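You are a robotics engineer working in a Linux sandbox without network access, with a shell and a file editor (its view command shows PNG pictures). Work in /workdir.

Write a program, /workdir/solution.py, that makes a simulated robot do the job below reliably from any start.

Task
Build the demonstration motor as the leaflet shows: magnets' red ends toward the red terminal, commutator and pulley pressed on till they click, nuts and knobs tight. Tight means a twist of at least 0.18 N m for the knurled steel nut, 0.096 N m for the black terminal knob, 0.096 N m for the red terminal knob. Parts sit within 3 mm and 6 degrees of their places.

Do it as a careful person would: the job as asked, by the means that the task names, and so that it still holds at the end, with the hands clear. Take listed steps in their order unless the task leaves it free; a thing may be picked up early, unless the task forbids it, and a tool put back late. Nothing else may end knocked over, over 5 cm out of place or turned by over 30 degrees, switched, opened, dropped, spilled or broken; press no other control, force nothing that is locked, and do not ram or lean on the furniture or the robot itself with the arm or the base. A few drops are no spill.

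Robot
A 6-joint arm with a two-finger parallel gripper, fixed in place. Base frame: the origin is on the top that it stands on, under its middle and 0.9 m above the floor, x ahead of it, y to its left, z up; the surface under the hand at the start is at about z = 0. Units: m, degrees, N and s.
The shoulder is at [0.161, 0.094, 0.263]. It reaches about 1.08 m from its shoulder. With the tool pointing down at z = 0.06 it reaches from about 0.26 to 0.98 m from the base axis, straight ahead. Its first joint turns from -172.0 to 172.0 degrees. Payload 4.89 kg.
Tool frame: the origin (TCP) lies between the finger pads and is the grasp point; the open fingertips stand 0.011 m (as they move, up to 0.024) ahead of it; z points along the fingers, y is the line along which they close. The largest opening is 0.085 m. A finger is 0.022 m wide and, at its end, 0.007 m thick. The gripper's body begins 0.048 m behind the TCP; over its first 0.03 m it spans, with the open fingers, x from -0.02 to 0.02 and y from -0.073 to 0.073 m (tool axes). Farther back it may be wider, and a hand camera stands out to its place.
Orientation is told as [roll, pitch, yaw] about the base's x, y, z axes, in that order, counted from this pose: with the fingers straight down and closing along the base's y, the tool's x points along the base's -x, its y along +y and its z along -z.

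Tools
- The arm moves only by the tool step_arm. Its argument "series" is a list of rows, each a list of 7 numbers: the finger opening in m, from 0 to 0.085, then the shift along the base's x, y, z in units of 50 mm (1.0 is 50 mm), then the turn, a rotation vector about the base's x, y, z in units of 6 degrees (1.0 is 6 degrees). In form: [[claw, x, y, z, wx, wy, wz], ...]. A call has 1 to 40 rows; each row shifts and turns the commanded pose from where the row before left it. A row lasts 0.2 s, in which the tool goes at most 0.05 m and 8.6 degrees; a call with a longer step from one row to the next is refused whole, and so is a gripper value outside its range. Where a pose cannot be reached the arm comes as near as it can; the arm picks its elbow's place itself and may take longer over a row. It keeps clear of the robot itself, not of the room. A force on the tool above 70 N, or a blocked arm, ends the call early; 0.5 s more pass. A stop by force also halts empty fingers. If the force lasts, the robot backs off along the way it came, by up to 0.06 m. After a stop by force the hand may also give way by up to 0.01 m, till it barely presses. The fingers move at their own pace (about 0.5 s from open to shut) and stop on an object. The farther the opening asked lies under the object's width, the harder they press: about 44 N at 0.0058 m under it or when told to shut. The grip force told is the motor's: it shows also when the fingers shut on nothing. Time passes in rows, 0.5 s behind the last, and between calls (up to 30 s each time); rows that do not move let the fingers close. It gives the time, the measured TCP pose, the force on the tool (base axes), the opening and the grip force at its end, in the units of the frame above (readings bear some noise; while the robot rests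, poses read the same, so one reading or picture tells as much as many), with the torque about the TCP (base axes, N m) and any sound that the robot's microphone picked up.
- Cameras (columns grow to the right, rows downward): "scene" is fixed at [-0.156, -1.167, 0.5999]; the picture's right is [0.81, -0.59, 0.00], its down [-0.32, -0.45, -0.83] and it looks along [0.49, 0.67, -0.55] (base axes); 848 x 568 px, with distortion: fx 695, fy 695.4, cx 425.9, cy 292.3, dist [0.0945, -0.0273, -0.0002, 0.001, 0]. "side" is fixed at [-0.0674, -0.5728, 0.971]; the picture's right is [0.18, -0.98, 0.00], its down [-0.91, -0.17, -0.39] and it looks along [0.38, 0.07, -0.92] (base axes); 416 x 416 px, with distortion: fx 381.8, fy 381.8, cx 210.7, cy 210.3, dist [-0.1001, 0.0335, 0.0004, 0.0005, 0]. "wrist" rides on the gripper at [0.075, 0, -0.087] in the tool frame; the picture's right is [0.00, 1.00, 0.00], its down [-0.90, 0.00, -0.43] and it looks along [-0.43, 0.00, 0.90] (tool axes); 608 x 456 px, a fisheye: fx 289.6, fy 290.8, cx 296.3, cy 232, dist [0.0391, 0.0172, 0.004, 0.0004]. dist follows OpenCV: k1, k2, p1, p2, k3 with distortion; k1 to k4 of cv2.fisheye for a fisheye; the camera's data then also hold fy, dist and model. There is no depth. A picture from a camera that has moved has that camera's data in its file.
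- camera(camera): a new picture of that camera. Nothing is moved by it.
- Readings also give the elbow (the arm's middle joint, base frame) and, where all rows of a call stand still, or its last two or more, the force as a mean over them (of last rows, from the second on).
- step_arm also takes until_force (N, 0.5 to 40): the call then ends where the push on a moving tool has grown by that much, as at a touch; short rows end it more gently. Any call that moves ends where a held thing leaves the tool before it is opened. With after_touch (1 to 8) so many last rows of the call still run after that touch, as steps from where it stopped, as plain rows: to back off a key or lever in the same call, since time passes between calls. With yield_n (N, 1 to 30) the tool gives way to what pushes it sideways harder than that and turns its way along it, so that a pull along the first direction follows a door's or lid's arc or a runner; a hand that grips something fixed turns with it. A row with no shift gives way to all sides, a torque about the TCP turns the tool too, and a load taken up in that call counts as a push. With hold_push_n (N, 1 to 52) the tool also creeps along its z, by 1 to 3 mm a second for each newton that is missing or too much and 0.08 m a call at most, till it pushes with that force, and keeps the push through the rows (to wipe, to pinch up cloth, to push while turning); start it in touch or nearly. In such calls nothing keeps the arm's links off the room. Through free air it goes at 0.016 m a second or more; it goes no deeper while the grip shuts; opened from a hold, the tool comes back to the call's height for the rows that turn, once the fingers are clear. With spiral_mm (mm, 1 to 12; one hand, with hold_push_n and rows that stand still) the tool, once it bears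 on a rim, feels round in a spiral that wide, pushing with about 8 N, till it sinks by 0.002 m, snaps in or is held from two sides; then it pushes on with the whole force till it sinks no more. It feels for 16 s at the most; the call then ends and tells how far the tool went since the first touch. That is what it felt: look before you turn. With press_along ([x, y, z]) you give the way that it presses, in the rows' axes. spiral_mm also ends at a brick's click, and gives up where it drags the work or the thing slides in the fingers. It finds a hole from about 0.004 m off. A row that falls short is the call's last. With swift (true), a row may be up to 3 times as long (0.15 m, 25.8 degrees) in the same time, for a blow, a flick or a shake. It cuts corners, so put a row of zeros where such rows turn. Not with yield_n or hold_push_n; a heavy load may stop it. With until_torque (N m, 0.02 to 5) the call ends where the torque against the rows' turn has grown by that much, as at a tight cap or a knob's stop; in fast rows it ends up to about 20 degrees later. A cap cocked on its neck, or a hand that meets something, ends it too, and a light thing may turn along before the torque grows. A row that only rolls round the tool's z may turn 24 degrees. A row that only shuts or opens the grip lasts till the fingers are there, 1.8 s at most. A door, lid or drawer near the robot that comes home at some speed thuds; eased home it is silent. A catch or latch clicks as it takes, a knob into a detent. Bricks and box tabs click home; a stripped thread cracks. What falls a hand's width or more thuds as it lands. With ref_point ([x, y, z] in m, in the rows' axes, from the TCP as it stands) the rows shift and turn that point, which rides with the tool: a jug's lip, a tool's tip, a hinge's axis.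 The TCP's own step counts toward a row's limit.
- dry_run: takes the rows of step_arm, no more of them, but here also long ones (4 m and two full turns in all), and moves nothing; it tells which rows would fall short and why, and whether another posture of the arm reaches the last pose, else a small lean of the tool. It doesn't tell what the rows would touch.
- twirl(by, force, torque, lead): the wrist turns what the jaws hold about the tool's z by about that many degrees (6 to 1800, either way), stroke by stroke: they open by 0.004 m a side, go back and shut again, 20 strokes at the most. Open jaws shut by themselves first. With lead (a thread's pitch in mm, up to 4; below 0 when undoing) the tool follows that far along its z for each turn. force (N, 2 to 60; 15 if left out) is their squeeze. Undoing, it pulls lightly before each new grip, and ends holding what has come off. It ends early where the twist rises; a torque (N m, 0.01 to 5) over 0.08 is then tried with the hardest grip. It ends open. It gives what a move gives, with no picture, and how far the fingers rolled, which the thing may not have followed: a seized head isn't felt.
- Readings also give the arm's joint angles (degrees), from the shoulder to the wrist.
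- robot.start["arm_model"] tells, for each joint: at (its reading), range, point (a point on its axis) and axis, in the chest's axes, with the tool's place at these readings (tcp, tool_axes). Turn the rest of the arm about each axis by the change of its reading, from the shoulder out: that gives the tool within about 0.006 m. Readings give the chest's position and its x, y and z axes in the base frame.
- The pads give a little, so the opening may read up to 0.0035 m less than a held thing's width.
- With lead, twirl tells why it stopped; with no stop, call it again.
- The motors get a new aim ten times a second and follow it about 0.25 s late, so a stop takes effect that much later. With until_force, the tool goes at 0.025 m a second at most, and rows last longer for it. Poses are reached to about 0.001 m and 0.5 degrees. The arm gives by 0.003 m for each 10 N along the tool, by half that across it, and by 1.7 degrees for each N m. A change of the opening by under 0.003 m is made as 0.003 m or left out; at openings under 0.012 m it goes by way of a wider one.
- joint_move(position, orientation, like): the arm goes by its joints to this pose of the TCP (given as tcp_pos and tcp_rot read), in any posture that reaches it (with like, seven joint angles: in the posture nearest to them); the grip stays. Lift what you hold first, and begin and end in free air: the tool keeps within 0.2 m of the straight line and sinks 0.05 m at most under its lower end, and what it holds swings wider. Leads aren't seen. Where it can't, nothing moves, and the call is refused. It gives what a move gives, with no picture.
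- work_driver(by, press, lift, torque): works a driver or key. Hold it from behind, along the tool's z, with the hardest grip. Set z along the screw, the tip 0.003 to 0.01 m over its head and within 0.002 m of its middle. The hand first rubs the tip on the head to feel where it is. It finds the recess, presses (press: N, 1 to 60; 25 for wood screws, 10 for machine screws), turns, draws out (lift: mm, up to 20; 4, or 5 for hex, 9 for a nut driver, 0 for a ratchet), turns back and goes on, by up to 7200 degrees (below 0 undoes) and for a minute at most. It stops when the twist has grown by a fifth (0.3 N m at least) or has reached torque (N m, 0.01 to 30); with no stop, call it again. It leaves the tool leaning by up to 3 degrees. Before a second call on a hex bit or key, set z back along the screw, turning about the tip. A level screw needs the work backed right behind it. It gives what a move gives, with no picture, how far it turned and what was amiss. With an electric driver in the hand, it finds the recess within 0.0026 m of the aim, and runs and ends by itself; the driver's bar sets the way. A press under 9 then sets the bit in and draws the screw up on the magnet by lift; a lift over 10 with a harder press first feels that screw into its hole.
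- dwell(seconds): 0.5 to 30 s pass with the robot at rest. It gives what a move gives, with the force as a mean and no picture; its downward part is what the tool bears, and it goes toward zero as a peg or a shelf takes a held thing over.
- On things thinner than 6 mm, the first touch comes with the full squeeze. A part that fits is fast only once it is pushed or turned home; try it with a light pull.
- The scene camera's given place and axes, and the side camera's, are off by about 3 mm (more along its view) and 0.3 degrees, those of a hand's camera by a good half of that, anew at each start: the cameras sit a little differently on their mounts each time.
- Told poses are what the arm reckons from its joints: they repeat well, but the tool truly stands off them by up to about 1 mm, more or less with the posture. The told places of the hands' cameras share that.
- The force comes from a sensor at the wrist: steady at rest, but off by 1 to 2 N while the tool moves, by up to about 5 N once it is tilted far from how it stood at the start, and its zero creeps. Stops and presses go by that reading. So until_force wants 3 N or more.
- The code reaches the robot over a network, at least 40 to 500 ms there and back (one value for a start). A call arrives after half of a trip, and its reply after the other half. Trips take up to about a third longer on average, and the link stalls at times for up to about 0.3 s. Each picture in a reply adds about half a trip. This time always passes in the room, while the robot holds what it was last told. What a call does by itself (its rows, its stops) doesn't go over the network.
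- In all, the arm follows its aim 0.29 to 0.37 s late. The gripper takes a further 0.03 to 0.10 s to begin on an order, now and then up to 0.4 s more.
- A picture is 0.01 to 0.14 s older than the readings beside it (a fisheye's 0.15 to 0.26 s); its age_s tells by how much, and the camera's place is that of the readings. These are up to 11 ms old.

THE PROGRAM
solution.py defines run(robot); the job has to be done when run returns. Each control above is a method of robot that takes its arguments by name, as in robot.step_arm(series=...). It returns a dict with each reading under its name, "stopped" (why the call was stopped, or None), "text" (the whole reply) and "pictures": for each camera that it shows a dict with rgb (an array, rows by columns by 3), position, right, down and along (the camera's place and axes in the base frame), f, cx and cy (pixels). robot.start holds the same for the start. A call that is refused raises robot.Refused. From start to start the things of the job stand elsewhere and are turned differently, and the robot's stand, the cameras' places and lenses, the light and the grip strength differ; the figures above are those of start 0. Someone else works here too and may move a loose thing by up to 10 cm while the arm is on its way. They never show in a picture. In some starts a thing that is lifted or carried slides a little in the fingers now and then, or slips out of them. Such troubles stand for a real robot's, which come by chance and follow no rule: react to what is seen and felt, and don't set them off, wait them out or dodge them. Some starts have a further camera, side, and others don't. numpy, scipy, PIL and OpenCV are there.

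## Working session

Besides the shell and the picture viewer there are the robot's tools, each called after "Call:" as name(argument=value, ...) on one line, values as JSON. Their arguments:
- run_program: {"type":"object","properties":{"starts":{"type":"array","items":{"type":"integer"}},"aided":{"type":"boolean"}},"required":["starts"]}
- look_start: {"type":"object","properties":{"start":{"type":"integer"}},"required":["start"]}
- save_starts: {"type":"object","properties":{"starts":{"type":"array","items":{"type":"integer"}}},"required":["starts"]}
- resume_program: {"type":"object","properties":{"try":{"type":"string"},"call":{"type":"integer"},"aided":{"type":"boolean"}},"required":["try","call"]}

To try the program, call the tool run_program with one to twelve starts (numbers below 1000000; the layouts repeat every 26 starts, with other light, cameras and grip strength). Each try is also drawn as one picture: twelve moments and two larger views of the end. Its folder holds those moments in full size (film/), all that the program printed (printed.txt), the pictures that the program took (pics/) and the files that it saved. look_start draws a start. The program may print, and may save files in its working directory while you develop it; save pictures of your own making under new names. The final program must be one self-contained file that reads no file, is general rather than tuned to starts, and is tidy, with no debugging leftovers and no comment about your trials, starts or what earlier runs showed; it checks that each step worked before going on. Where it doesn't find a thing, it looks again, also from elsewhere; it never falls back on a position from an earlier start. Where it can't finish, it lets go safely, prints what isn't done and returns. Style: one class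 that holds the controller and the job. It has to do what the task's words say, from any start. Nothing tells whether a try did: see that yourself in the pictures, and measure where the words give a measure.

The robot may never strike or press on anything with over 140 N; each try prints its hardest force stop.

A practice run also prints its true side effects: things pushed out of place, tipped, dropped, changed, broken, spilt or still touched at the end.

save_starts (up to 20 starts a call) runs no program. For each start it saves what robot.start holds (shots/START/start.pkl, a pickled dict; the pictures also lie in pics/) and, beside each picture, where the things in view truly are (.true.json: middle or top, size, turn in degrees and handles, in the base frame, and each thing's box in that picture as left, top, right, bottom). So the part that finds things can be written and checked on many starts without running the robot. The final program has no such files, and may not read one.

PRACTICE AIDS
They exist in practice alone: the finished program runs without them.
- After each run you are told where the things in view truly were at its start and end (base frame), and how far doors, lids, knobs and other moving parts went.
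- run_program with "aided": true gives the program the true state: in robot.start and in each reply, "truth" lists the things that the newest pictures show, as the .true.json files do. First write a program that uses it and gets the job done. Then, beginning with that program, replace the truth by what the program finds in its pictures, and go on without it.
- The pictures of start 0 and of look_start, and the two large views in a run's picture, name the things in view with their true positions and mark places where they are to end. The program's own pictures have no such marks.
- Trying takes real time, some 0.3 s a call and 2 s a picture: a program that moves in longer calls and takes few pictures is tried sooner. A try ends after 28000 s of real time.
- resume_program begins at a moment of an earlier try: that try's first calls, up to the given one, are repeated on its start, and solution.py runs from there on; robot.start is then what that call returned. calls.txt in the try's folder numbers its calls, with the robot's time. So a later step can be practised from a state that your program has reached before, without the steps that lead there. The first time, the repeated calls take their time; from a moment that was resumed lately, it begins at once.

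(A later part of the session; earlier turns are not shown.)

```bash
cd /workdir; sed -n 440,868p dev/p5_job.py
```

```text
        for rest, angle in product(sorted(kind.rests, key=kind.tilt), (0, 14, 28, 55)):
            poses = [flat(*spot, yaw) @ pose @ flip for pose in (kind.leanings(rest, angle) if angle else [rest])
                     for flip in kind.flips for yaw in range(0, 360, 360 if kind.round and abs(pose[2, 2]) > 0.99 else 30)]
            yield from filter(None, ([pose for pose in poses if pose[:3, 2] @ unit(spot) < -0.7], poses))

    def staging_plan(self, parts):
        """A way to bring one of these parts to the clear bench, as nearly upright as may be, or None."""
        for most, part in product((16, 40), sorted(parts, key=lambda part: part.kind.tilt(part.pose))):
            plan = self.plan(part, self.resting_places(part), 70, 70, most)
            if plan:
                return plan
        return None

    def ways_out(self, part):
        """Level shifts of a part that nothing stops: first those after which it can be taken, and that end in the open."""
        others = [thing for thing in self.bench.things(but=part) if norm(thing.middle - part.middle) < thing.shape.radius + 0.15]
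        terrain, points = Terrain(others, part.middle), apply(part.pose, part.shape.probes) + UP * 2 * MM

        def stops(shift):
            return any(thing.depth_of(points + shift).max() > max(thing.depth_of(points).max(), 0) + MM for thing in others)

        def crowding(shift):
            end = part.middle + shift
            walls = sum((terrain.under(end, margin) - end[2]).clip(0, 0.05) for margin in (0.012, 0.018, 0.025, 0.035, 0.05))
            return 100 * walls + 30 * norm(shift)

        ways = [list(takewhile(lambda shift: not stops(shift), np.outer(np.arange(0.004, 0.082, 0.004), flat(yaw=way)[:3, 0])))
                for way in range(0, 360, 15)]
        shifts = [shift for way in ways if len(way) > 1 for shift in (min(way[1:], key=crowding), way[-1])]
        grasps = grasps_of(part.kind)
        picks = self.rate(part, [shifted(part.pose, shift) for shift in shifts], grasps.tool, grasps.width, self.PICK_GAPS, 70)[0]
        costs = (picks + grasps.cost).min(1).clip(max=30) + [crowding(shift) for shift in shifts]
        return [shifts[k] for k in np.argsort(costs)[:24]]

    def nudge_plan(self, part):
        """How a fingertip can push a part into the open, or else draw it there by its top; or None."""
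        others, itself = Terrain(self.bench.things(but=part), part.middle), Terrain([part], part.middle, 0.14)
        overview, dice = self.overview(but=part), np.random.default_rng(round(self.reading["time"]))
        fingers = [(0, 0, False), (0.07, 1, False), (0.07, -1, False)] + [(0, 0, True)] * 4
        for shift, (opening, side, on_top) in product(self.ways_out(part), fingers):
            way = unit(shift)
            tools, stroke = pushes(part, way, opening, side, on_top, dice), shift + way * 6 * MM
            for share in (0, 0.33, 0.67, 1):
                posture = Posture(shifted(tools, share * stroke))
                tools = tools[(posture.leeway > 0.003) & overview.clears(posture)][:2000 if on_top else None]
                offsets = [np.eye(4)] + [self.BACK_OFF] * (share == 1 or not on_top)
                for terrain, offset in product([others] if share else [others, itself], offsets):
                    tools = tools[terrain.room(shifted(tools, share * stroke) @ offset, [opening], 1) > 0]
            engaged = shifted(tools, 0.012 * (-UP if on_top else way))
            tools = tools[itself.headroom(engaged, hand_probes(round(opening / MM))[0], 0) < -2 * MM]
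            if len(tools):
                return Nudge(opening, tools[self.mistrust(tools).argmin()], stroke, on_top)
        return None

    # ------------------------------------------------------------ handling

    def nudge(self, part):
        """Moves a part that the fingers can't get round into the open with a fingertip, if there is a way."""
        plan = self.nudge_plan(part)
        if not plan:
            return
        self.say(f"moving the {part.kind.name} into the open with a fingertip")
        end = shifted(plan.tool, plan.stroke)
        entry = end if plan.on_top else plan.tool
        self.travel(shifted(entry @ self.BACK_OFF, UP * 0.03), plan.opening)
        self.failed.append(plan.tool)
        if not self.feel(entry @ self.BACK_OFF, entry):
            if plan.on_top and not self.feel(plan.tool):
                self.feel(shifted(plan.tool, -UP * 11 * MM))
            self.feel(shifted(self.tool, (end - self.tool)[:3, 3] * [1, 1, 0]), force=12 if plan.on_top else 5)
            part.pose = shifted(part.pose, (self.tool - plan.tool)[:3, 3] * [0.7, 0.7, 0])
        self.feel(self.tool @ self.BACK_OFF, force=15)

    def pick(self, plan):
        part = plan.part
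        self.travel(shifted(part.pose @ plan.grasp @ self.BACK_OFF, UP * 0.03), plan.width + plan.gap)
        self.lost += [thing.middle for thing in self.bench.review([self.look()])]
        if self.lost:
            raise Setback("something isn't where it was")
        tool = part.pose @ plan.grasp
        if self.feel(tool @ self.BACK_OFF, tool, force=6) and norm((self.tool - tool)[:3, 3]) > 2 * MM:
            self.abandon(part, tool, "the hand met something")
        self.set_fingers(0)
        if abs(self.reading["width"] - plan.width) > 2.5 * MM:
            self.set_fingers(plan.width + plan.gap)
            self.abandon(part, tool, "the fingers didn't close on it as they should")
        self.bench.loose.remove(part)
        self.held, self.hold, self.width, self.clicked = part, plan.hold, plan.width, False
        resting = part.kind.tilt(part.pose) < 5 and np.array_equal(plan.hold, plan.grasp)
        if not resting:
            self.move(shifted(self.tool, UP * 0.012), pace=0.005)
        view = self.look()
        sighting = Sighting(part, view, self.bench.things(), held=True)
        if resting:
            part.pose = fit_edges([sighting], part.pose, (2, 2, 0, 0, 0, 0 if part.kind.round else 2), (5, 4, 3, 2, 1.5))
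        else:
            part.pose = fit_edges([sighting], part.pose, (2, 1, 1, 2, 3, 2), (6, 4, 3, 2, 1.5), view.tool[:3, :3])
        self.hold, self.outline = inverse(part.pose) @ view.tool, Outline(sighting, part.pose)

    def abandon(self, part, tool, why):
        self.failed.append(tool)
        self.bench.distrust(part)
        self.feel(self.tool @ self.BACK_OFF, force=15)
        raise Setback(f"taking the {part.kind.name}: {why}")

    def carrying(self, goal, lift):
        """The tool's pose that has the held part so far over a pose in the base's frame."""
        return shifted(self.bench.base.pose @ goal, UP * lift) @ self.hold

    def lift_over(self, goal):
        return (self.held.middle - apply(self.bench.base.pose @ goal, self.held.shape.middle))[2]

    def take_aim(self, step, goal):
        """Looks at the base and the held part. Returns how far the fingers can open once it is in its place."""
        view = self.look()
        self.free_force = self.force
        self.follow(view)
        if not self.locate_base([view]) and not self.find_moved_base([view]):
            raise Setback("the base isn't where it was")
        nearly = shifted(self.bench.base.pose @ goal, UP * 2.5 * MM)
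        costs, gaps = self.rate(self.held, [nearly], self.hold[None], np.array([self.width]), self.DROP_GAPS, 70)
        if np.isinf(costs[0, 0]):
            raise Setback(f"as the {step.kind.name} is held, the hand has no room at its place")
        return gaps[0, 0]

    def find_moved_base(self, views):
        found = self.bench.find_base(views, self.bench.base.pose)
        if found:
            self.bench.move_base(found.pose)
        return bool(found)

    def insert(self, step, goal):
        """Takes the held part to its place. Returns how far the fingers can open there."""
        entry = turned(goal, step.pose[:3, 1] * step.swing, step.pose[:3, 3])
        hover = step.rim + self.HOVER * (2 if step.on_shaft else 1)
        self.travel(self.carrying(entry, hover), land=False)
        if self.lift_over(entry) > hover + 0.015:
            self.take_aim(step, goal)
            self.move(self.carrying(entry, self.lift_over(entry)))
        for _ in range(4):
            self.feel(self.carrying(entry, hover), force=8)
            gap = self.take_aim(step, goal)
            if self.thread(step, goal) if step.on_shaft else self.approach(step, entry):
                if self.lower(step, entry):
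                    if step.swing:
                        self.stand_up(goal)
                    return gap
            self.say(f"the {step.name} didn't go in")
            self.move(shifted(self.tool, UP * (hover - self.lift_over(entry))), pace=0.01)
        raise Setback(f"the {step.name} won't go in as it is held")

    def approach(self, step, goal):
        self.move(self.carrying(goal, step.rim + 6 * MM), pace=0.01)
        return True

    def thread(self, step, goal):
        """Slips the held part over the shaft's top, wherever that leans, and brings the shaft upright with it."""
        views = []
        for side in (1, -1):
            self.move(shifted(self.carrying(goal, step.rim + 2 * self.HOVER), side * 0.04 * unit(self.tool[:3, 1] * [1, 1, 0])))
            views.append(self.look())
        self.follow(views[-1])
        self.locate_base(views)
        aside = (self.locate_rotor(views) - self.bench.base.pose[:3, 3]) * [1, 1, 0]
        self.move(shifted(self.carrying(goal, step.rim + 0.01), aside), shifted(self.carrying(goal, step.rim + 0.005), aside), pace=0.01)
        self.feel(shifted(self.carrying(goal, step.rim - 6 * MM), aside), force=4)
        if self.lift_over(goal) > step.rim - 3 * MM:
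            if not any(part.kind is BRIDGE for part in self.bench.built):
                return False
            self.spiral()
        else:
            self.move(self.carrying(goal, self.lift_over(goal)), pace=0.003)
        return True

    def lower(self, step, goal):
        """Lets the held part down till it bears, feeling for the way in where it is caught. Returns whether it is in."""
        for spirals_left in (2, 1, 0):
            self.feel(shifted(self.tool, -UP * (self.lift_over(goal) + 8 * MM)))
            self.follow(self.look())
            if self.lift_over(goal) < step.slack + 2 * MM * step.pressed:
                return True
            if step.kind.angle_between(self.held.pose, self.bench.base.pose @ goal) > 8:
                break
            if spirals_left:
                self.spiral()
        return False

    def spiral(self):
        self.send(self.still(3), hold_push_n=10, spiral_mm=4, press_along=[0, 0, -1])
        self.ease_off()

    def stand_up(self, goal):
        """Rights a part that went in tipped."""
        self.ease_off()
        self.move(self.carrying(goal, 1.5 * MM), pace=0.002)
        self.feel(self.carrying(goal, -5 * MM))

    def press_home(self, step):
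        for roll in (0, 60, -60):
            if self.clicked or not self.press(step.part, roll):
                break
        if not self.clicked:
            self.take_back(step, "didn't click")
        self.stands(step.part)

    def press(self, part, roll):
        """Pushes a part down the shaft with a fingertip on each side of the shaft. Returns whether it was felt there."""
        tools = upright_tools(apply(part.pose, UP * part.shape.high[2]), self.ASTRIDE)
        tool = tools[np.argmin(np.abs(Posture(tools).roll - roll) + 1000 * (Posture(tools).leeway < 0.002))]
        self.travel(shifted(tool, UP * 0.02), 0.05)
        self.set_fingers(self.ASTRIDE)
        self.free_force = self.force
        felt = self.feel(shifted(tool, UP * 6 * MM), shifted(tool, -UP * 4 * MM))
        for push in (28, 38):
            if felt and not self.clicked:
                self.send(self.still(8), hold_push_n=push, press_along=[0, 0, -1])
        self.ease_off()
        self.move(shifted(self.tool, UP * 0.02))
        self.set_fingers(0.04)
        return felt

    def ease_off(self):
        push = (self.force - self.free_force)[2]
        if push > 2:
            self.move(shifted(self.tool, UP * self.GIVE * (push - 1)))

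    def release(self, gap):
        self.ease_off()
        self.held = None
        self.set_fingers(self.width + gap)
        self.move(self.tool @ self.BACK_OFF)

    def set_down(self):
        """Puts the held part, if any, on the clear bench, as nearly upright as the hold allows."""
        part = self.held
        if not part:
            return
        spins = np.array([flat(yaw=spin) for spin in range(0, 360, 10 if part.kind.round else 360)])
        for goals in self.resting_places(part):
            costs, gaps = self.rate(part, goals, spins @ self.hold, np.full(len(spins), self.width), self.PICK_GAPS, 70)
            which, spin = np.unravel_index(costs.argmin(), costs.shape)
            if costs[which, spin] < 14:
                goal, gap = goals[which] @ spins[spin], gaps[which, spin]
                self.travel(shifted(goal, UP * self.CLEARANCE) @ self.hold)
                break
        else:
            goal, gap = part.kind.grounded(part.pose), self.PICK_GAPS[0]
        self.free_force = self.force
        self.follow(self.look())
        self.feel(shifted(goal, UP * 0.01) @ self.hold, shifted(goal, -UP * 8 * MM) @ self.hold, force=4)
        part.doubtful = True
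        self.bench.loose.append(part)
        self.release(gap)

    def free_stroke(self, step):
        """Where the hand can grip a part on its thread, and how far it can turn from there without meeting anything."""
        width, point, _ = step.kind.pinches[0]
        tips = apply(self.bench.base.pose @ step.pose, point - UP * 4 * MM)
        tools, terrain = upright_tools(tips, width), Terrain(self.bench.things(but=step.part), tips)
        room = terrain.room(shifted(tools, -UP * step.thread), (width, width + 0.011)) * (Posture(tools).leeway > 0.002)
        for needed, least in ((3, 90), (2, 45), (1, 20)):
            runs = np.split(np.arange(len(tools)), np.flatnonzero(room < needed))
            run = max(runs, key=len)[1:]
            if 5 * (len(run) - 1) >= least:
                return tools[run[0]], 5 * (len(run) - 1)
        raise Setback(f"the hand has no room to turn the {step.name}")

    def screw_down(self, step):
        """Runs a nut or knob down with quick strokes, then lets the wrist feel its way to well over the twist that is
        needed. Less is asked where the pads keep slipping. A last nip takes up what the first stop left."""
        width, pitch = step.kind.pinches[0][0], step.thread / self.TURNS
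        top, stroke = self.free_stroke(step)

        def start():
            return shifted(top, -UP * pitch * min(step.spun / 360, self.TURNS))

        def twirl(angle, share):
            self.move(start())
            self.reading = self.robot.twirl(by=angle, force=15, torque=float(share * step.twist), lead=pitch / MM)
            step.spun, stopped = step.spun + angle, self.reading["stopped"] or ""
            self.roll_back(top, width)
            return stopped

        self.travel(start() @ self.BACK_OFF, width + 0.01)
        self.feel(start(), force=6)
        self.move(start())
        while (free := min(stroke, 360 * (self.TURNS - 0.6) - step.spun)) > 20:
            self.opening = width - 3 * MM
            stiff = self.send(self.still(1) + self.roll_rows(-free, pitch), until_torque=0.8 * step.twist)
            step.spun = 360 * (self.TURNS - 0.6) if stiff else step.spun + free
            self.roll_back(top, width)
        for _ in range(1 + 720 // min(stroke, 160)):
            why = twirl(min(stroke, 160), np.interp(step.spun / 360 - self.TURNS, (0.7, 2), self.FIRMLY))
            if "torque asked for" in why:
                twirl(min(stroke, 60), self.NIP)
            if "torque asked for" in why or "nothing" in why:
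                break
        self.move(self.tool @ self.BACK_OFF)
        self.check_seat(step)
        if "torque asked for" not in why:
            raise Setback(f"the {step.name} isn't tight yet")

    def roll_back(self, start, width):
        self.opening = width + 0.01
        self.send(self.still(1) + self.roll_rows(Posture(self.tool).roll - Posture(start).roll))

    def roll_rows(self, angle, pitch=0):
        """Rows that roll the tool about its own axis, against the clock as seen from behind it, along a thread."""
        count, back = int(abs(angle) / 23.5) + 1, -self.tool[:3, 2]
        return [[self.opening, *(back * pitch * angle / 360 / count / 0.05).tolist(), *(back * angle / count / 6).tolist()]] * count

    def check_seat(self, step):
        view = self.look()
        self.locate_base([view])
        seat = shifted(self.bench.base.pose @ step.pose, -UP * step.thread)
        sightings = [Sighting(step.part, view, self.bench.things(but=step.part))]
        fits = [fit_edges(sightings, shifted(seat, UP * lift), (0.3, 0.3, 1, 0, 0, 0), (3, 2, 1.5)) for lift in (0, 3 * MM, 6 * MM)]
        step.part.pose = max(fits, key=lambda pose: support(sightings, pose))
        if not self.stands(step.part):
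            self.take_back(step, "isn't on its thread")
        if (step.part.pose - seat)[2, 3] > 2.5 * MM:
            raise Setback(f"the {step.name} isn't down on its seat")

    # ------------------------------------------------------------ moving

    @property
    def tool(self):
        pose = frame(self.reading["tcp_pos"] + self.bias)
        pose[:3, :3] = Rotation.from_euler("xyz", self.reading["tcp_rot"], degrees=True).as_matrix()
        return pose @ HAND_DOWN

    @property
    def force(self):
        return np.array(self.reading.get("mean force", self.reading["force"]))

    def rows(self, poses, pace, start=None):
        """Rows that lead the tool through these poses; a pose given twice makes it pause."""
        rows, last = [], self.tool if start is None else start
        for pose in poses:
            shift, turn = (pose - last)[:3, 3], turn_between(last, pose)
            count = int(max(norm(shift) / pace, norm(turn) / 8.5)) + 1
            rows += [[self.opening, *(shift / count / 0.05).tolist(), *(turn / count / 6).tolist()]] * count
            last = pose
        return rows

    def still(self, count):
        return [[self.opening, 0, 0, 0, 0, 0, 0]] * count

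    def send(self, rows, **options):
        """Runs rows and returns whether something stopped them."""
        for first in range(0, len(rows), 40):
            self.reading = self.robot.step_arm(series=rows[first:first + 40], **options)
            self.clicked |= any(sound in str(self.reading.get("heard")) for sound in ("snap", "click"))
            if self.held:
                self.held.pose = self.tool @ inverse(self.hold)
                if "left the tool" in (self.reading["stopped"] or "") or self.reading["width"] < 2.5 * MM:
                    part, self.held = self.held, None
                    self.lost.append(part.middle)
                    raise Setback(f"the {part.kind.name} slipped out of the fingers")
            if self.reading["stopped"]:
                return True
        return False

    def move(self, *poses, pace=0.02):
        if self.send(self.rows(poses, pace) + self.still(1)):
            raise Setback("the hand was stopped on its way")

    def feel(self, *poses, force=5):
        """Moves gently till something is touched, and returns whether it was."""
        return self.send(self.rows(poses, 0.005), until_force=force)

    def set_fingers(self, opening):
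        self.opening = float(np.clip(opening, 0, FULLY_OPEN))
        self.send(self.still(2))

    def overview(self, but=None, unseen=True):
        """The whole bench as a coarse terrain; with unseen, nowhere lower than a part that hasn't been found."""
        terrain = Terrain(self.bench.things(but), Posture.SHOULDER, 1.2, 4 * MM)
        missing = [kind for kind in PARTS if self.bench.missing(kind) > bool(self.held and self.held.kind is kind)]
        if unseen and but is None:
            terrain.heights = terrain.heights.clip(max((kind.shape.high[2] + 0.01 for kind in missing), default=0))
        return terrain

    def probes(self, opening):
        """Points on the hand and on what it holds, in the tool frame."""
        if self.held:
            return np.vstack([*hand_probes(round(self.width / MM)), apply(inverse(self.hold), self.held.shape.probes)])
        return np.vstack([*hand_probes(round(self.reading["width"] / MM)), *hand_probes(round(opening / MM))])

    def route(self, goal, opening):
        """Poses that lead to a place over the goal, above everything on the bench and within the arm's reach."""
        start, terrain, probes = self.tool, self.overview(), self.probes(opening)
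        spared = min(0, Posture(start).leeway - 0.004)
        for (pace, margin), detour in product(((0.04, 0.02), (0.015, 0.005)), detours(start, goal, 150)):
            poses = arc(start, goal, detour, pace)
            lack = (self.CLEARANCE - terrain.headroom(poses, probes, margin)).clip(0)
            along = np.r_[0, np.cumsum(norm(np.diff(poses[:, :3, 3], axis=0)))]
            poses[:, 2, 3] += (lack - np.abs(along[:, None] - along)).max(1)
            posture = Posture(poses)
            if posture.leeway.min() < spared or np.abs(np.diff(posture.roll)).max() > 90 or not terrain.clears(posture).all():
                continue
            if posture.leeway.min() > 0.015 or self.reaches([*poses[::1 + len(poses) // 36], poses[-1], goal]):
                return poses
        self.failed.append(goal)
        raise NoWay("the arm has no way there")

    def reaches(self, poses):
        rows = [[self.opening, *((b - a)[:3, 3] / 0.05).tolist(), *(turn_between(a, b) / 6).tolist()]
                for a, b in zip([self.tool, *poses], poses)]
        return not self.robot.dry_run(series=rows).get("would fall short")

    def travel(self, goal, opening=0, land=True):
        """Rises, swings over the bench and comes down on the goal. An empty hand takes the opening on its way."""
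        poses = self.route(goal, opening)
        goal = goal if land else poses[-1]
        rows = self.rows([poses[0], poses[0]], 0.02)
        self.opening = 0.0 if self.held else float(opening)
        rows += self.rows([*poses[1:], poses[-1]], 0.049, poses[0]) + self.rows([goal, goal], 0.02, poses[-1])
        if self.send(rows):
            self.failed.append(goal)
            self.lost.append(self.tool[:3, 3])
            raise Setback("the hand was stopped on its way")
        if norm((self.tool - goal)[:3, 3]) > 5 * MM:
            self.failed.append(goal)
            raise NoWay("the arm fell short")


def run(robot):
    MotorBuilder(robot).build()
```

```bash
cd /workdir; awk '/first magnet: done/,/second magnet: done/' runs/037_start104/log.txt | cut -c1-200
```

```text
== t206 [312 s real, cpu 49] first magnet: done
   plan bar magnet [-159.    61.8   17.6] tilt 0 cost 5.2 w22 gap 12 lean 0/0 leeway 0.140 cpu 0.3
  #96 t210 pick/travel  n13 tcp [-147.9   68.3  105.5] F[-0.1  0.7  0.4] Tz0.00 w34.3 j7 -7
   pic 40 pick/look
  #98 t215 pick/feel {'until_force': 6} n15 tcp [-147.6   67.7   39.7] F[0.  0.3 1.5] Tz0.02 w34.3 j7 -7
  #99 t216 pick/set_fingers  n2 tcp [-147.7   67.7   39.7] F[-0.7  0.1  1.6] Tz0.01 w22.1 j7 -7
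   pic 41 pick/look
   dry None
  #102 t223 insert/travel  n26 tcp [-86.7   0.4 116.7] part [-75.3   0.1  86.5] F[ 0.1  1.1 -0.6] Tz0.01 w22.1 j7 -169
   pic 42 insert/take_aim/look
   follow snug 0.66 slid [-0.1  0.2 -0. ] [-0.1 -0.1  0. ]
   base True [ 0.1 -0.2  0.4] 0.10 like 0.75
== t223 [334 s real, cpu 50] as the bar magnet is held, the hand has no room at its place
   dry None
  #105 t231 set_down/travel  n28 tcp [ 292.8 -228.8   49.7] part [ 280.1 -230.2   19.6] F[-0.2  0.3 -0.3] Tz0.01 w22.1 j7 -11
   pic 43 set_down/look
   follow snug 0.67 slid [-0.1  0.1  0. ] [ 0. -0.  0.]
  #107 t233 set_down/feel {'until_force': 4} n6 tcp [ 293.  -228.5   30.5] part [ 280.5 -229.5    0.3] F[ 0.1 -0.5  0.6] Tz0.02 w22.1 j7 -11 stopped in row 6: touch
  #108 t234 set_down/release/set_fingers  n2 tcp [ 292.9 -228.5   30.5] F[-0.1  0.1  0.3] Tz0.02 w34.3 j7 -11
  #109 t236 set_down/release/move  n3 tcp [ 292.9 -228.6   65.9] F[-0.1  0.4  0.5] Tz0.00 w34.3 j7 -11
  #110 t238 look_round/look_at/travel  n7 tcp [ 270.9 -226.    69.5] F[0.3 0.6 0.8] Tz-0.01 w85.2 j7 5
   pic 44 look_round/look_at/look
  #112 t241 look_round/look_at/travel  n7 tcp [ 308.5 -291.9   69.3] F[-0.6 -0.   1. ] Tz0.00 w85.2 j7 1
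   pic 45 look_round/look_at/look
  #114 t244 look_round/look_at/travel  n7 tcp [ 374.3 -253.5   70. ] F[0.2 0.3 1.1] Tz0.02 w85.2 j7 4
   pic 46 look_round/look_at/look
  #116 t247 look_round/look_at/travel  n8 tcp [ 338.4 -178.    70.4] F[-0.2  0.5  0.7] Tz0.03 w85.2 j7 -6
   pic 47 look_round/look_at/look
   base False [0. 0. 0.] 0.00 like 0.00
     guess bar magnet [ 280. -230.    9.] tilt 0 score 0.88
   find_parts missing [] cpu 0
   plan bar magnet [ 280.3 -229.7    8.5] tilt 0 cost 6.3 w22 gap 12 lean 0/0 leeway 0.099 cpu 0.4
  #118 t251 pick/travel  n7 tcp [ 301.4 -228.7   97.9] F[-0.9  0.5  0.3] Tz0.00 w34.3 j7 -10
   pic 48 pick/look
  #120 t255 pick/feel {'until_force': 6} n14 tcp [ 301.8 -228.8   32.5] F[-0.5  0.2  1.1] Tz0.01 w34.3 j7 -10
  #121 t256 pick/set_fingers  n2 tcp [ 301.8 -228.9   32.5] F[-0.7  0.7  1.1] Tz0.02 w22.1 j7 -10
   pic 49 pick/look
   dry None
  #124 t263 insert/travel  n28 tcp [-95.9   1.  125. ] part [-75.4   0.6  93. ] F[-0.2 -0.2 -1.2] Tz0.02 w22.1 j7 -169
   pic 50 insert/take_aim/look
   follow snug 0.63 slid [ 0.1 -0.2 -0.1] [-0.1 -0.   0. ]
   base True [ 0.3  0.1 -0. ] 0.03 like 0.75
== t263 [384 s real, cpu 53] as the bar magnet is held, the hand has no room at its place
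   dry None
  #127 t271 set_down/travel  n28 tcp [ 302.2 -230.    51.4] part [ 280.4 -230.8   19.7] F[-0.4  0.4 -0.7] Tz0.00 w22.1 j7 -10
   pic 51 set_down/look
   follow snug 0.78 slid [0.1 0.  0.4] [-0.  0. -0.]
  #129 t274 set_down/feel {'until_force': 4} n6 tcp [ 302.1 -228.6   32.4] part [ 280.2 -229.2    0.3] F[-0.2 -0.4  1.5] Tz0.02 w22.1 j7 -10 stopped in row 6: touch
  #130 t275 release/ease_off/move  n2 tcp [ 302.  -228.5   32.8] part [ 280.1 -229.1    0.7] F[-0.1  0.5 -0.4] Tz0.03 w22.1 j7 -10
  #131 t276 set_down/release/set_fingers  n2 tcp [ 301.9 -228.5   32.9] F[0.1 0.1 0.6] Tz0.01 w34.3 j7 -10
  #132 t278 set_down/release/move  n3 tcp [ 301.8 -228.4   67.6] F[-0.2  0.3  0.9] Tz-0.01 w34.3 j7 -10
  #133 t280 look_round/look_at/travel  n7 tcp [ 274.7 -216.    70.4] F[-0.2  0.8  0.4] Tz0.01 w85.2 j7 5
   pic 52 look_round/look_at/look
  #135 t283 look_round/look_at/travel  n7 tcp [ 297.9 -286.9   70.6] F[-0.4  0.4  0.3] Tz0.01 w85.2 j7 1
   pic 53 look_round/look_at/look
  #137 t286 look_round/look_at/travel  n7 tcp [ 369.8 -263.7   69.2] F[-0.7  0.2  0.6] Tz0.03 w85.2 j7 4
   pic 54 look_round/look_at/look
  #139 t289 look_round/look_at/travel  n8 tcp [ 347.6 -181.1   70.7] F[-0.3  0.7  0.4] Tz-0.01 w85.2 j7 -6
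   pic 55 look_round/look_at/look
   base False [0. 0. 0.] 0.00 like 0.00
     guess bar magnet [ 281. -229.    8.] tilt 0 score 0.89
   find_parts missing [] cpu 0
   plan bar magnet [ 280.5 -229.4    8.1] tilt 0 cost 6.3 w22 gap 12 lean 0/0 leeway 0.099 cpu 0.3
  #141 t293 pick/travel  n7 tcp [ 302.8 -227.9   97.2] F[-0.7  0.8  0.2] Tz0.00 w34.0 j7 -10
   pic 56 pick/look
  #143 t296 pick/feel {'until_force': 6} n13 tcp [ 301.9 -229.5   33.3] F[0.1 0.2 0.6] Tz0.01 w34.0 j7 -10
  #144 t298 pick/set_fingers  n2 tcp [ 302.  -229.5   33.4] F[-0.2  0.9  1.7] Tz0.04 w22.1 j7 -10
   pic 57 pick/look
   dry None
  #147 t305 insert/travel  n28 tcp [-95.9   0.7 125.7] part [-75.    0.7  92.5] F[ 0.2  0.6 -1. ] Tz0.02 w22.1 j7 -169
   pic 58 insert/take_aim/look
   follow snug 0.69 slid [-0.2  0.2 -0.4] [-0.1 -0.1  0.1]
   base True [-0.2  0.   0.1] -0.03 like 0.74
== t305 [432 s real, cpu 56] as the bar magnet is held, the hand has no room at its place
   dry None
  #150 t313 set_down/travel  n28 tcp [ 301.9 -228.8   52.2] part [ 280.2 -230.2   19.4] F[-0.   0.1 -0.8] Tz0.00 w22.1 j7 -11
   pic 59 set_down/look
   follow snug 0.69 slid [-0.2  0.1  0.3] [-0.   0.1  0. ]
  #152 t315 set_down/feel {'until_force': 4} n6 tcp [ 302.1 -228.4   33.6] part [ 280.6 -229.5    0.5] F[-0.1 -0.3  1. ] Tz0.03 w22.1 j7 -10 stopped in row 6: touch
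  #153 t317 set_down/release/set_fingers  n2 tcp [ 302.1 -228.4   33.5] F[0.  0.3 0.4] Tz0.02 w34.3 j7 -10
  #154 t318 set_down/release/move  n3 tcp [ 301.3 -228.4   68.2] F[0.3 0.  0.7] Tz0.00 w34.3 j7 -10
  #155 t321 look_round/look_at/travel  n7 tcp [ 269.3 -236.8   70.1] F[-0.2  0.6  0.2] Tz0.01 w85.2 j7 4
   pic 60 look_round/look_at/look
  #157 t324 look_round/look_at/travel  n7 tcp [ 319.2 -293.1   70.3] F[-0.4  0.8  0.5] Tz0.02 w85.2 j7 1
   pic 61 look_round/look_at/look
  #159 t326 look_round/look_at/travel  n7 tcp [ 375.2 -243.    69.9] F[ 0.2 -0.1  0.4] Tz0.01 w85.2 j7 5
   pic 62 look_round/look_at/look
  #161 t330 look_round/look_at/travel  n8 tcp [ 327.9 -176.1   70.2] F[-0.3  0.6  0.6] Tz0.00 w85.2 j7 -6
   pic 63 look_round/look_at/look
   base False [0. 0. 0.] 0.00 like 0.00
     guess bar magnet [ 280. -230.    8.] tilt 0 score 0.90
   find_parts missing [] cpu 0
   plan bar magnet [ 280.4 -229.7    8.1] tilt 0 cost 6.3 w22 gap 12 lean 0/0 leeway 0.099 cpu 0.3
  #163 t333 pick/travel  n7 tcp [ 302.5 -229.    97.4] F[-0.5  0.7  0.6] Tz-0.01 w34.0 j7 -10
   pic 64 pick/look
  #165 t337 pick/feel {'until_force': 6} n13 tcp [ 302.  -228.5   32.2] F[-0.5  0.8  0.2] Tz0.03 w34.0 j7 -10
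  #166 t338 pick/set_fingers  n2 tcp [ 302.1 -228.6   32.1] F[-0.5  0.6  0.2] Tz0.03 w22.1 j7 -10
   pic 65 pick/look
   dry None
  #169 t345 insert/travel  n28 tcp [-95.4  -0.1 125.4] part [-74.9  -0.6  93.5] F[-0.4  0.5 -1.1] Tz0.03 w22.1 j7 -169
   pic 66 insert/take_aim/look
   follow snug 0.70 slid [ 0.1 -0.2 -0.1] [-0.  -0.1  0. ]
   base True [ 0.  -0.1 -0.1] 0.03 like 0.75
  #171 t347 insert/move  n2 tcp [-95.1   1.1 125. ] part [-74.5   0.8  93.2] F[-0.8  0.9 -1.1] Tz0.02 w22.1 j7 -168
  #172 t350 insert/feel {'until_force': 8} n8 tcp [-95.3   0.6  85.5] part [-74.7   0.1  53.7] F[ 0.   0.3 -0.9] Tz0.02 w22.1 j7 -169
   pic 67 insert/take_aim/look
   follow snug 0.68 slid [0.  0.2 0. ] [-0.1 -0.   0. ]
   base True [ 0.2  0.1 -0.2] -0.01 like 0.73
  #174 t352 insert/approach/move  n2 tcp [-95.4   0.1  80.5] part [-74.9  -0.1  48.6] F[ 0.   0.2 -0.7] Tz0.04 w22.1 j7 -169
  #175 t353 insert/lower/feel {'until_force': 5} n4 tcp [-95.3   0.   70.5] part [-74.8  -0.2  38.6] F[0.7 0.6 1.8] Tz0.04 w22.1 j7 -169 stopped in row 4: touch
   pic 68 insert/lower/look
   follow snug 0.62 slid [ 0.3 -0.2 -0.1] [-0.1 -0.   0. ]
  #177 t355 release/ease_off/move  n2 tcp [-95.4   0.   71. ] part [-74.7   0.1  39.2] F[ 0.9  0.6 -0.1] Tz0.04 w22.1 j7 -169
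  #178 t357 release/set_fingers  n2 tcp [-95.4   0.   71. ] F[0.5 0.5 0.6] Tz0.02 w30.4 j7 -168
  #179 t358 release/move  n3 tcp [-95.6   0.3 106.2] F[0.2 1.3 0.8] Tz0.01 w30.4 j7 -168
   pic 69 stands/look
   base True [-0.2 -0.1  0.3] 0.02 like 0.70
   confirms bar magnet True 1 0.85 [-0.   0.4  0. ] at [-74.7  -0.   38. ]
== t358 [502 s real, cpu 60] second magnet: done
```

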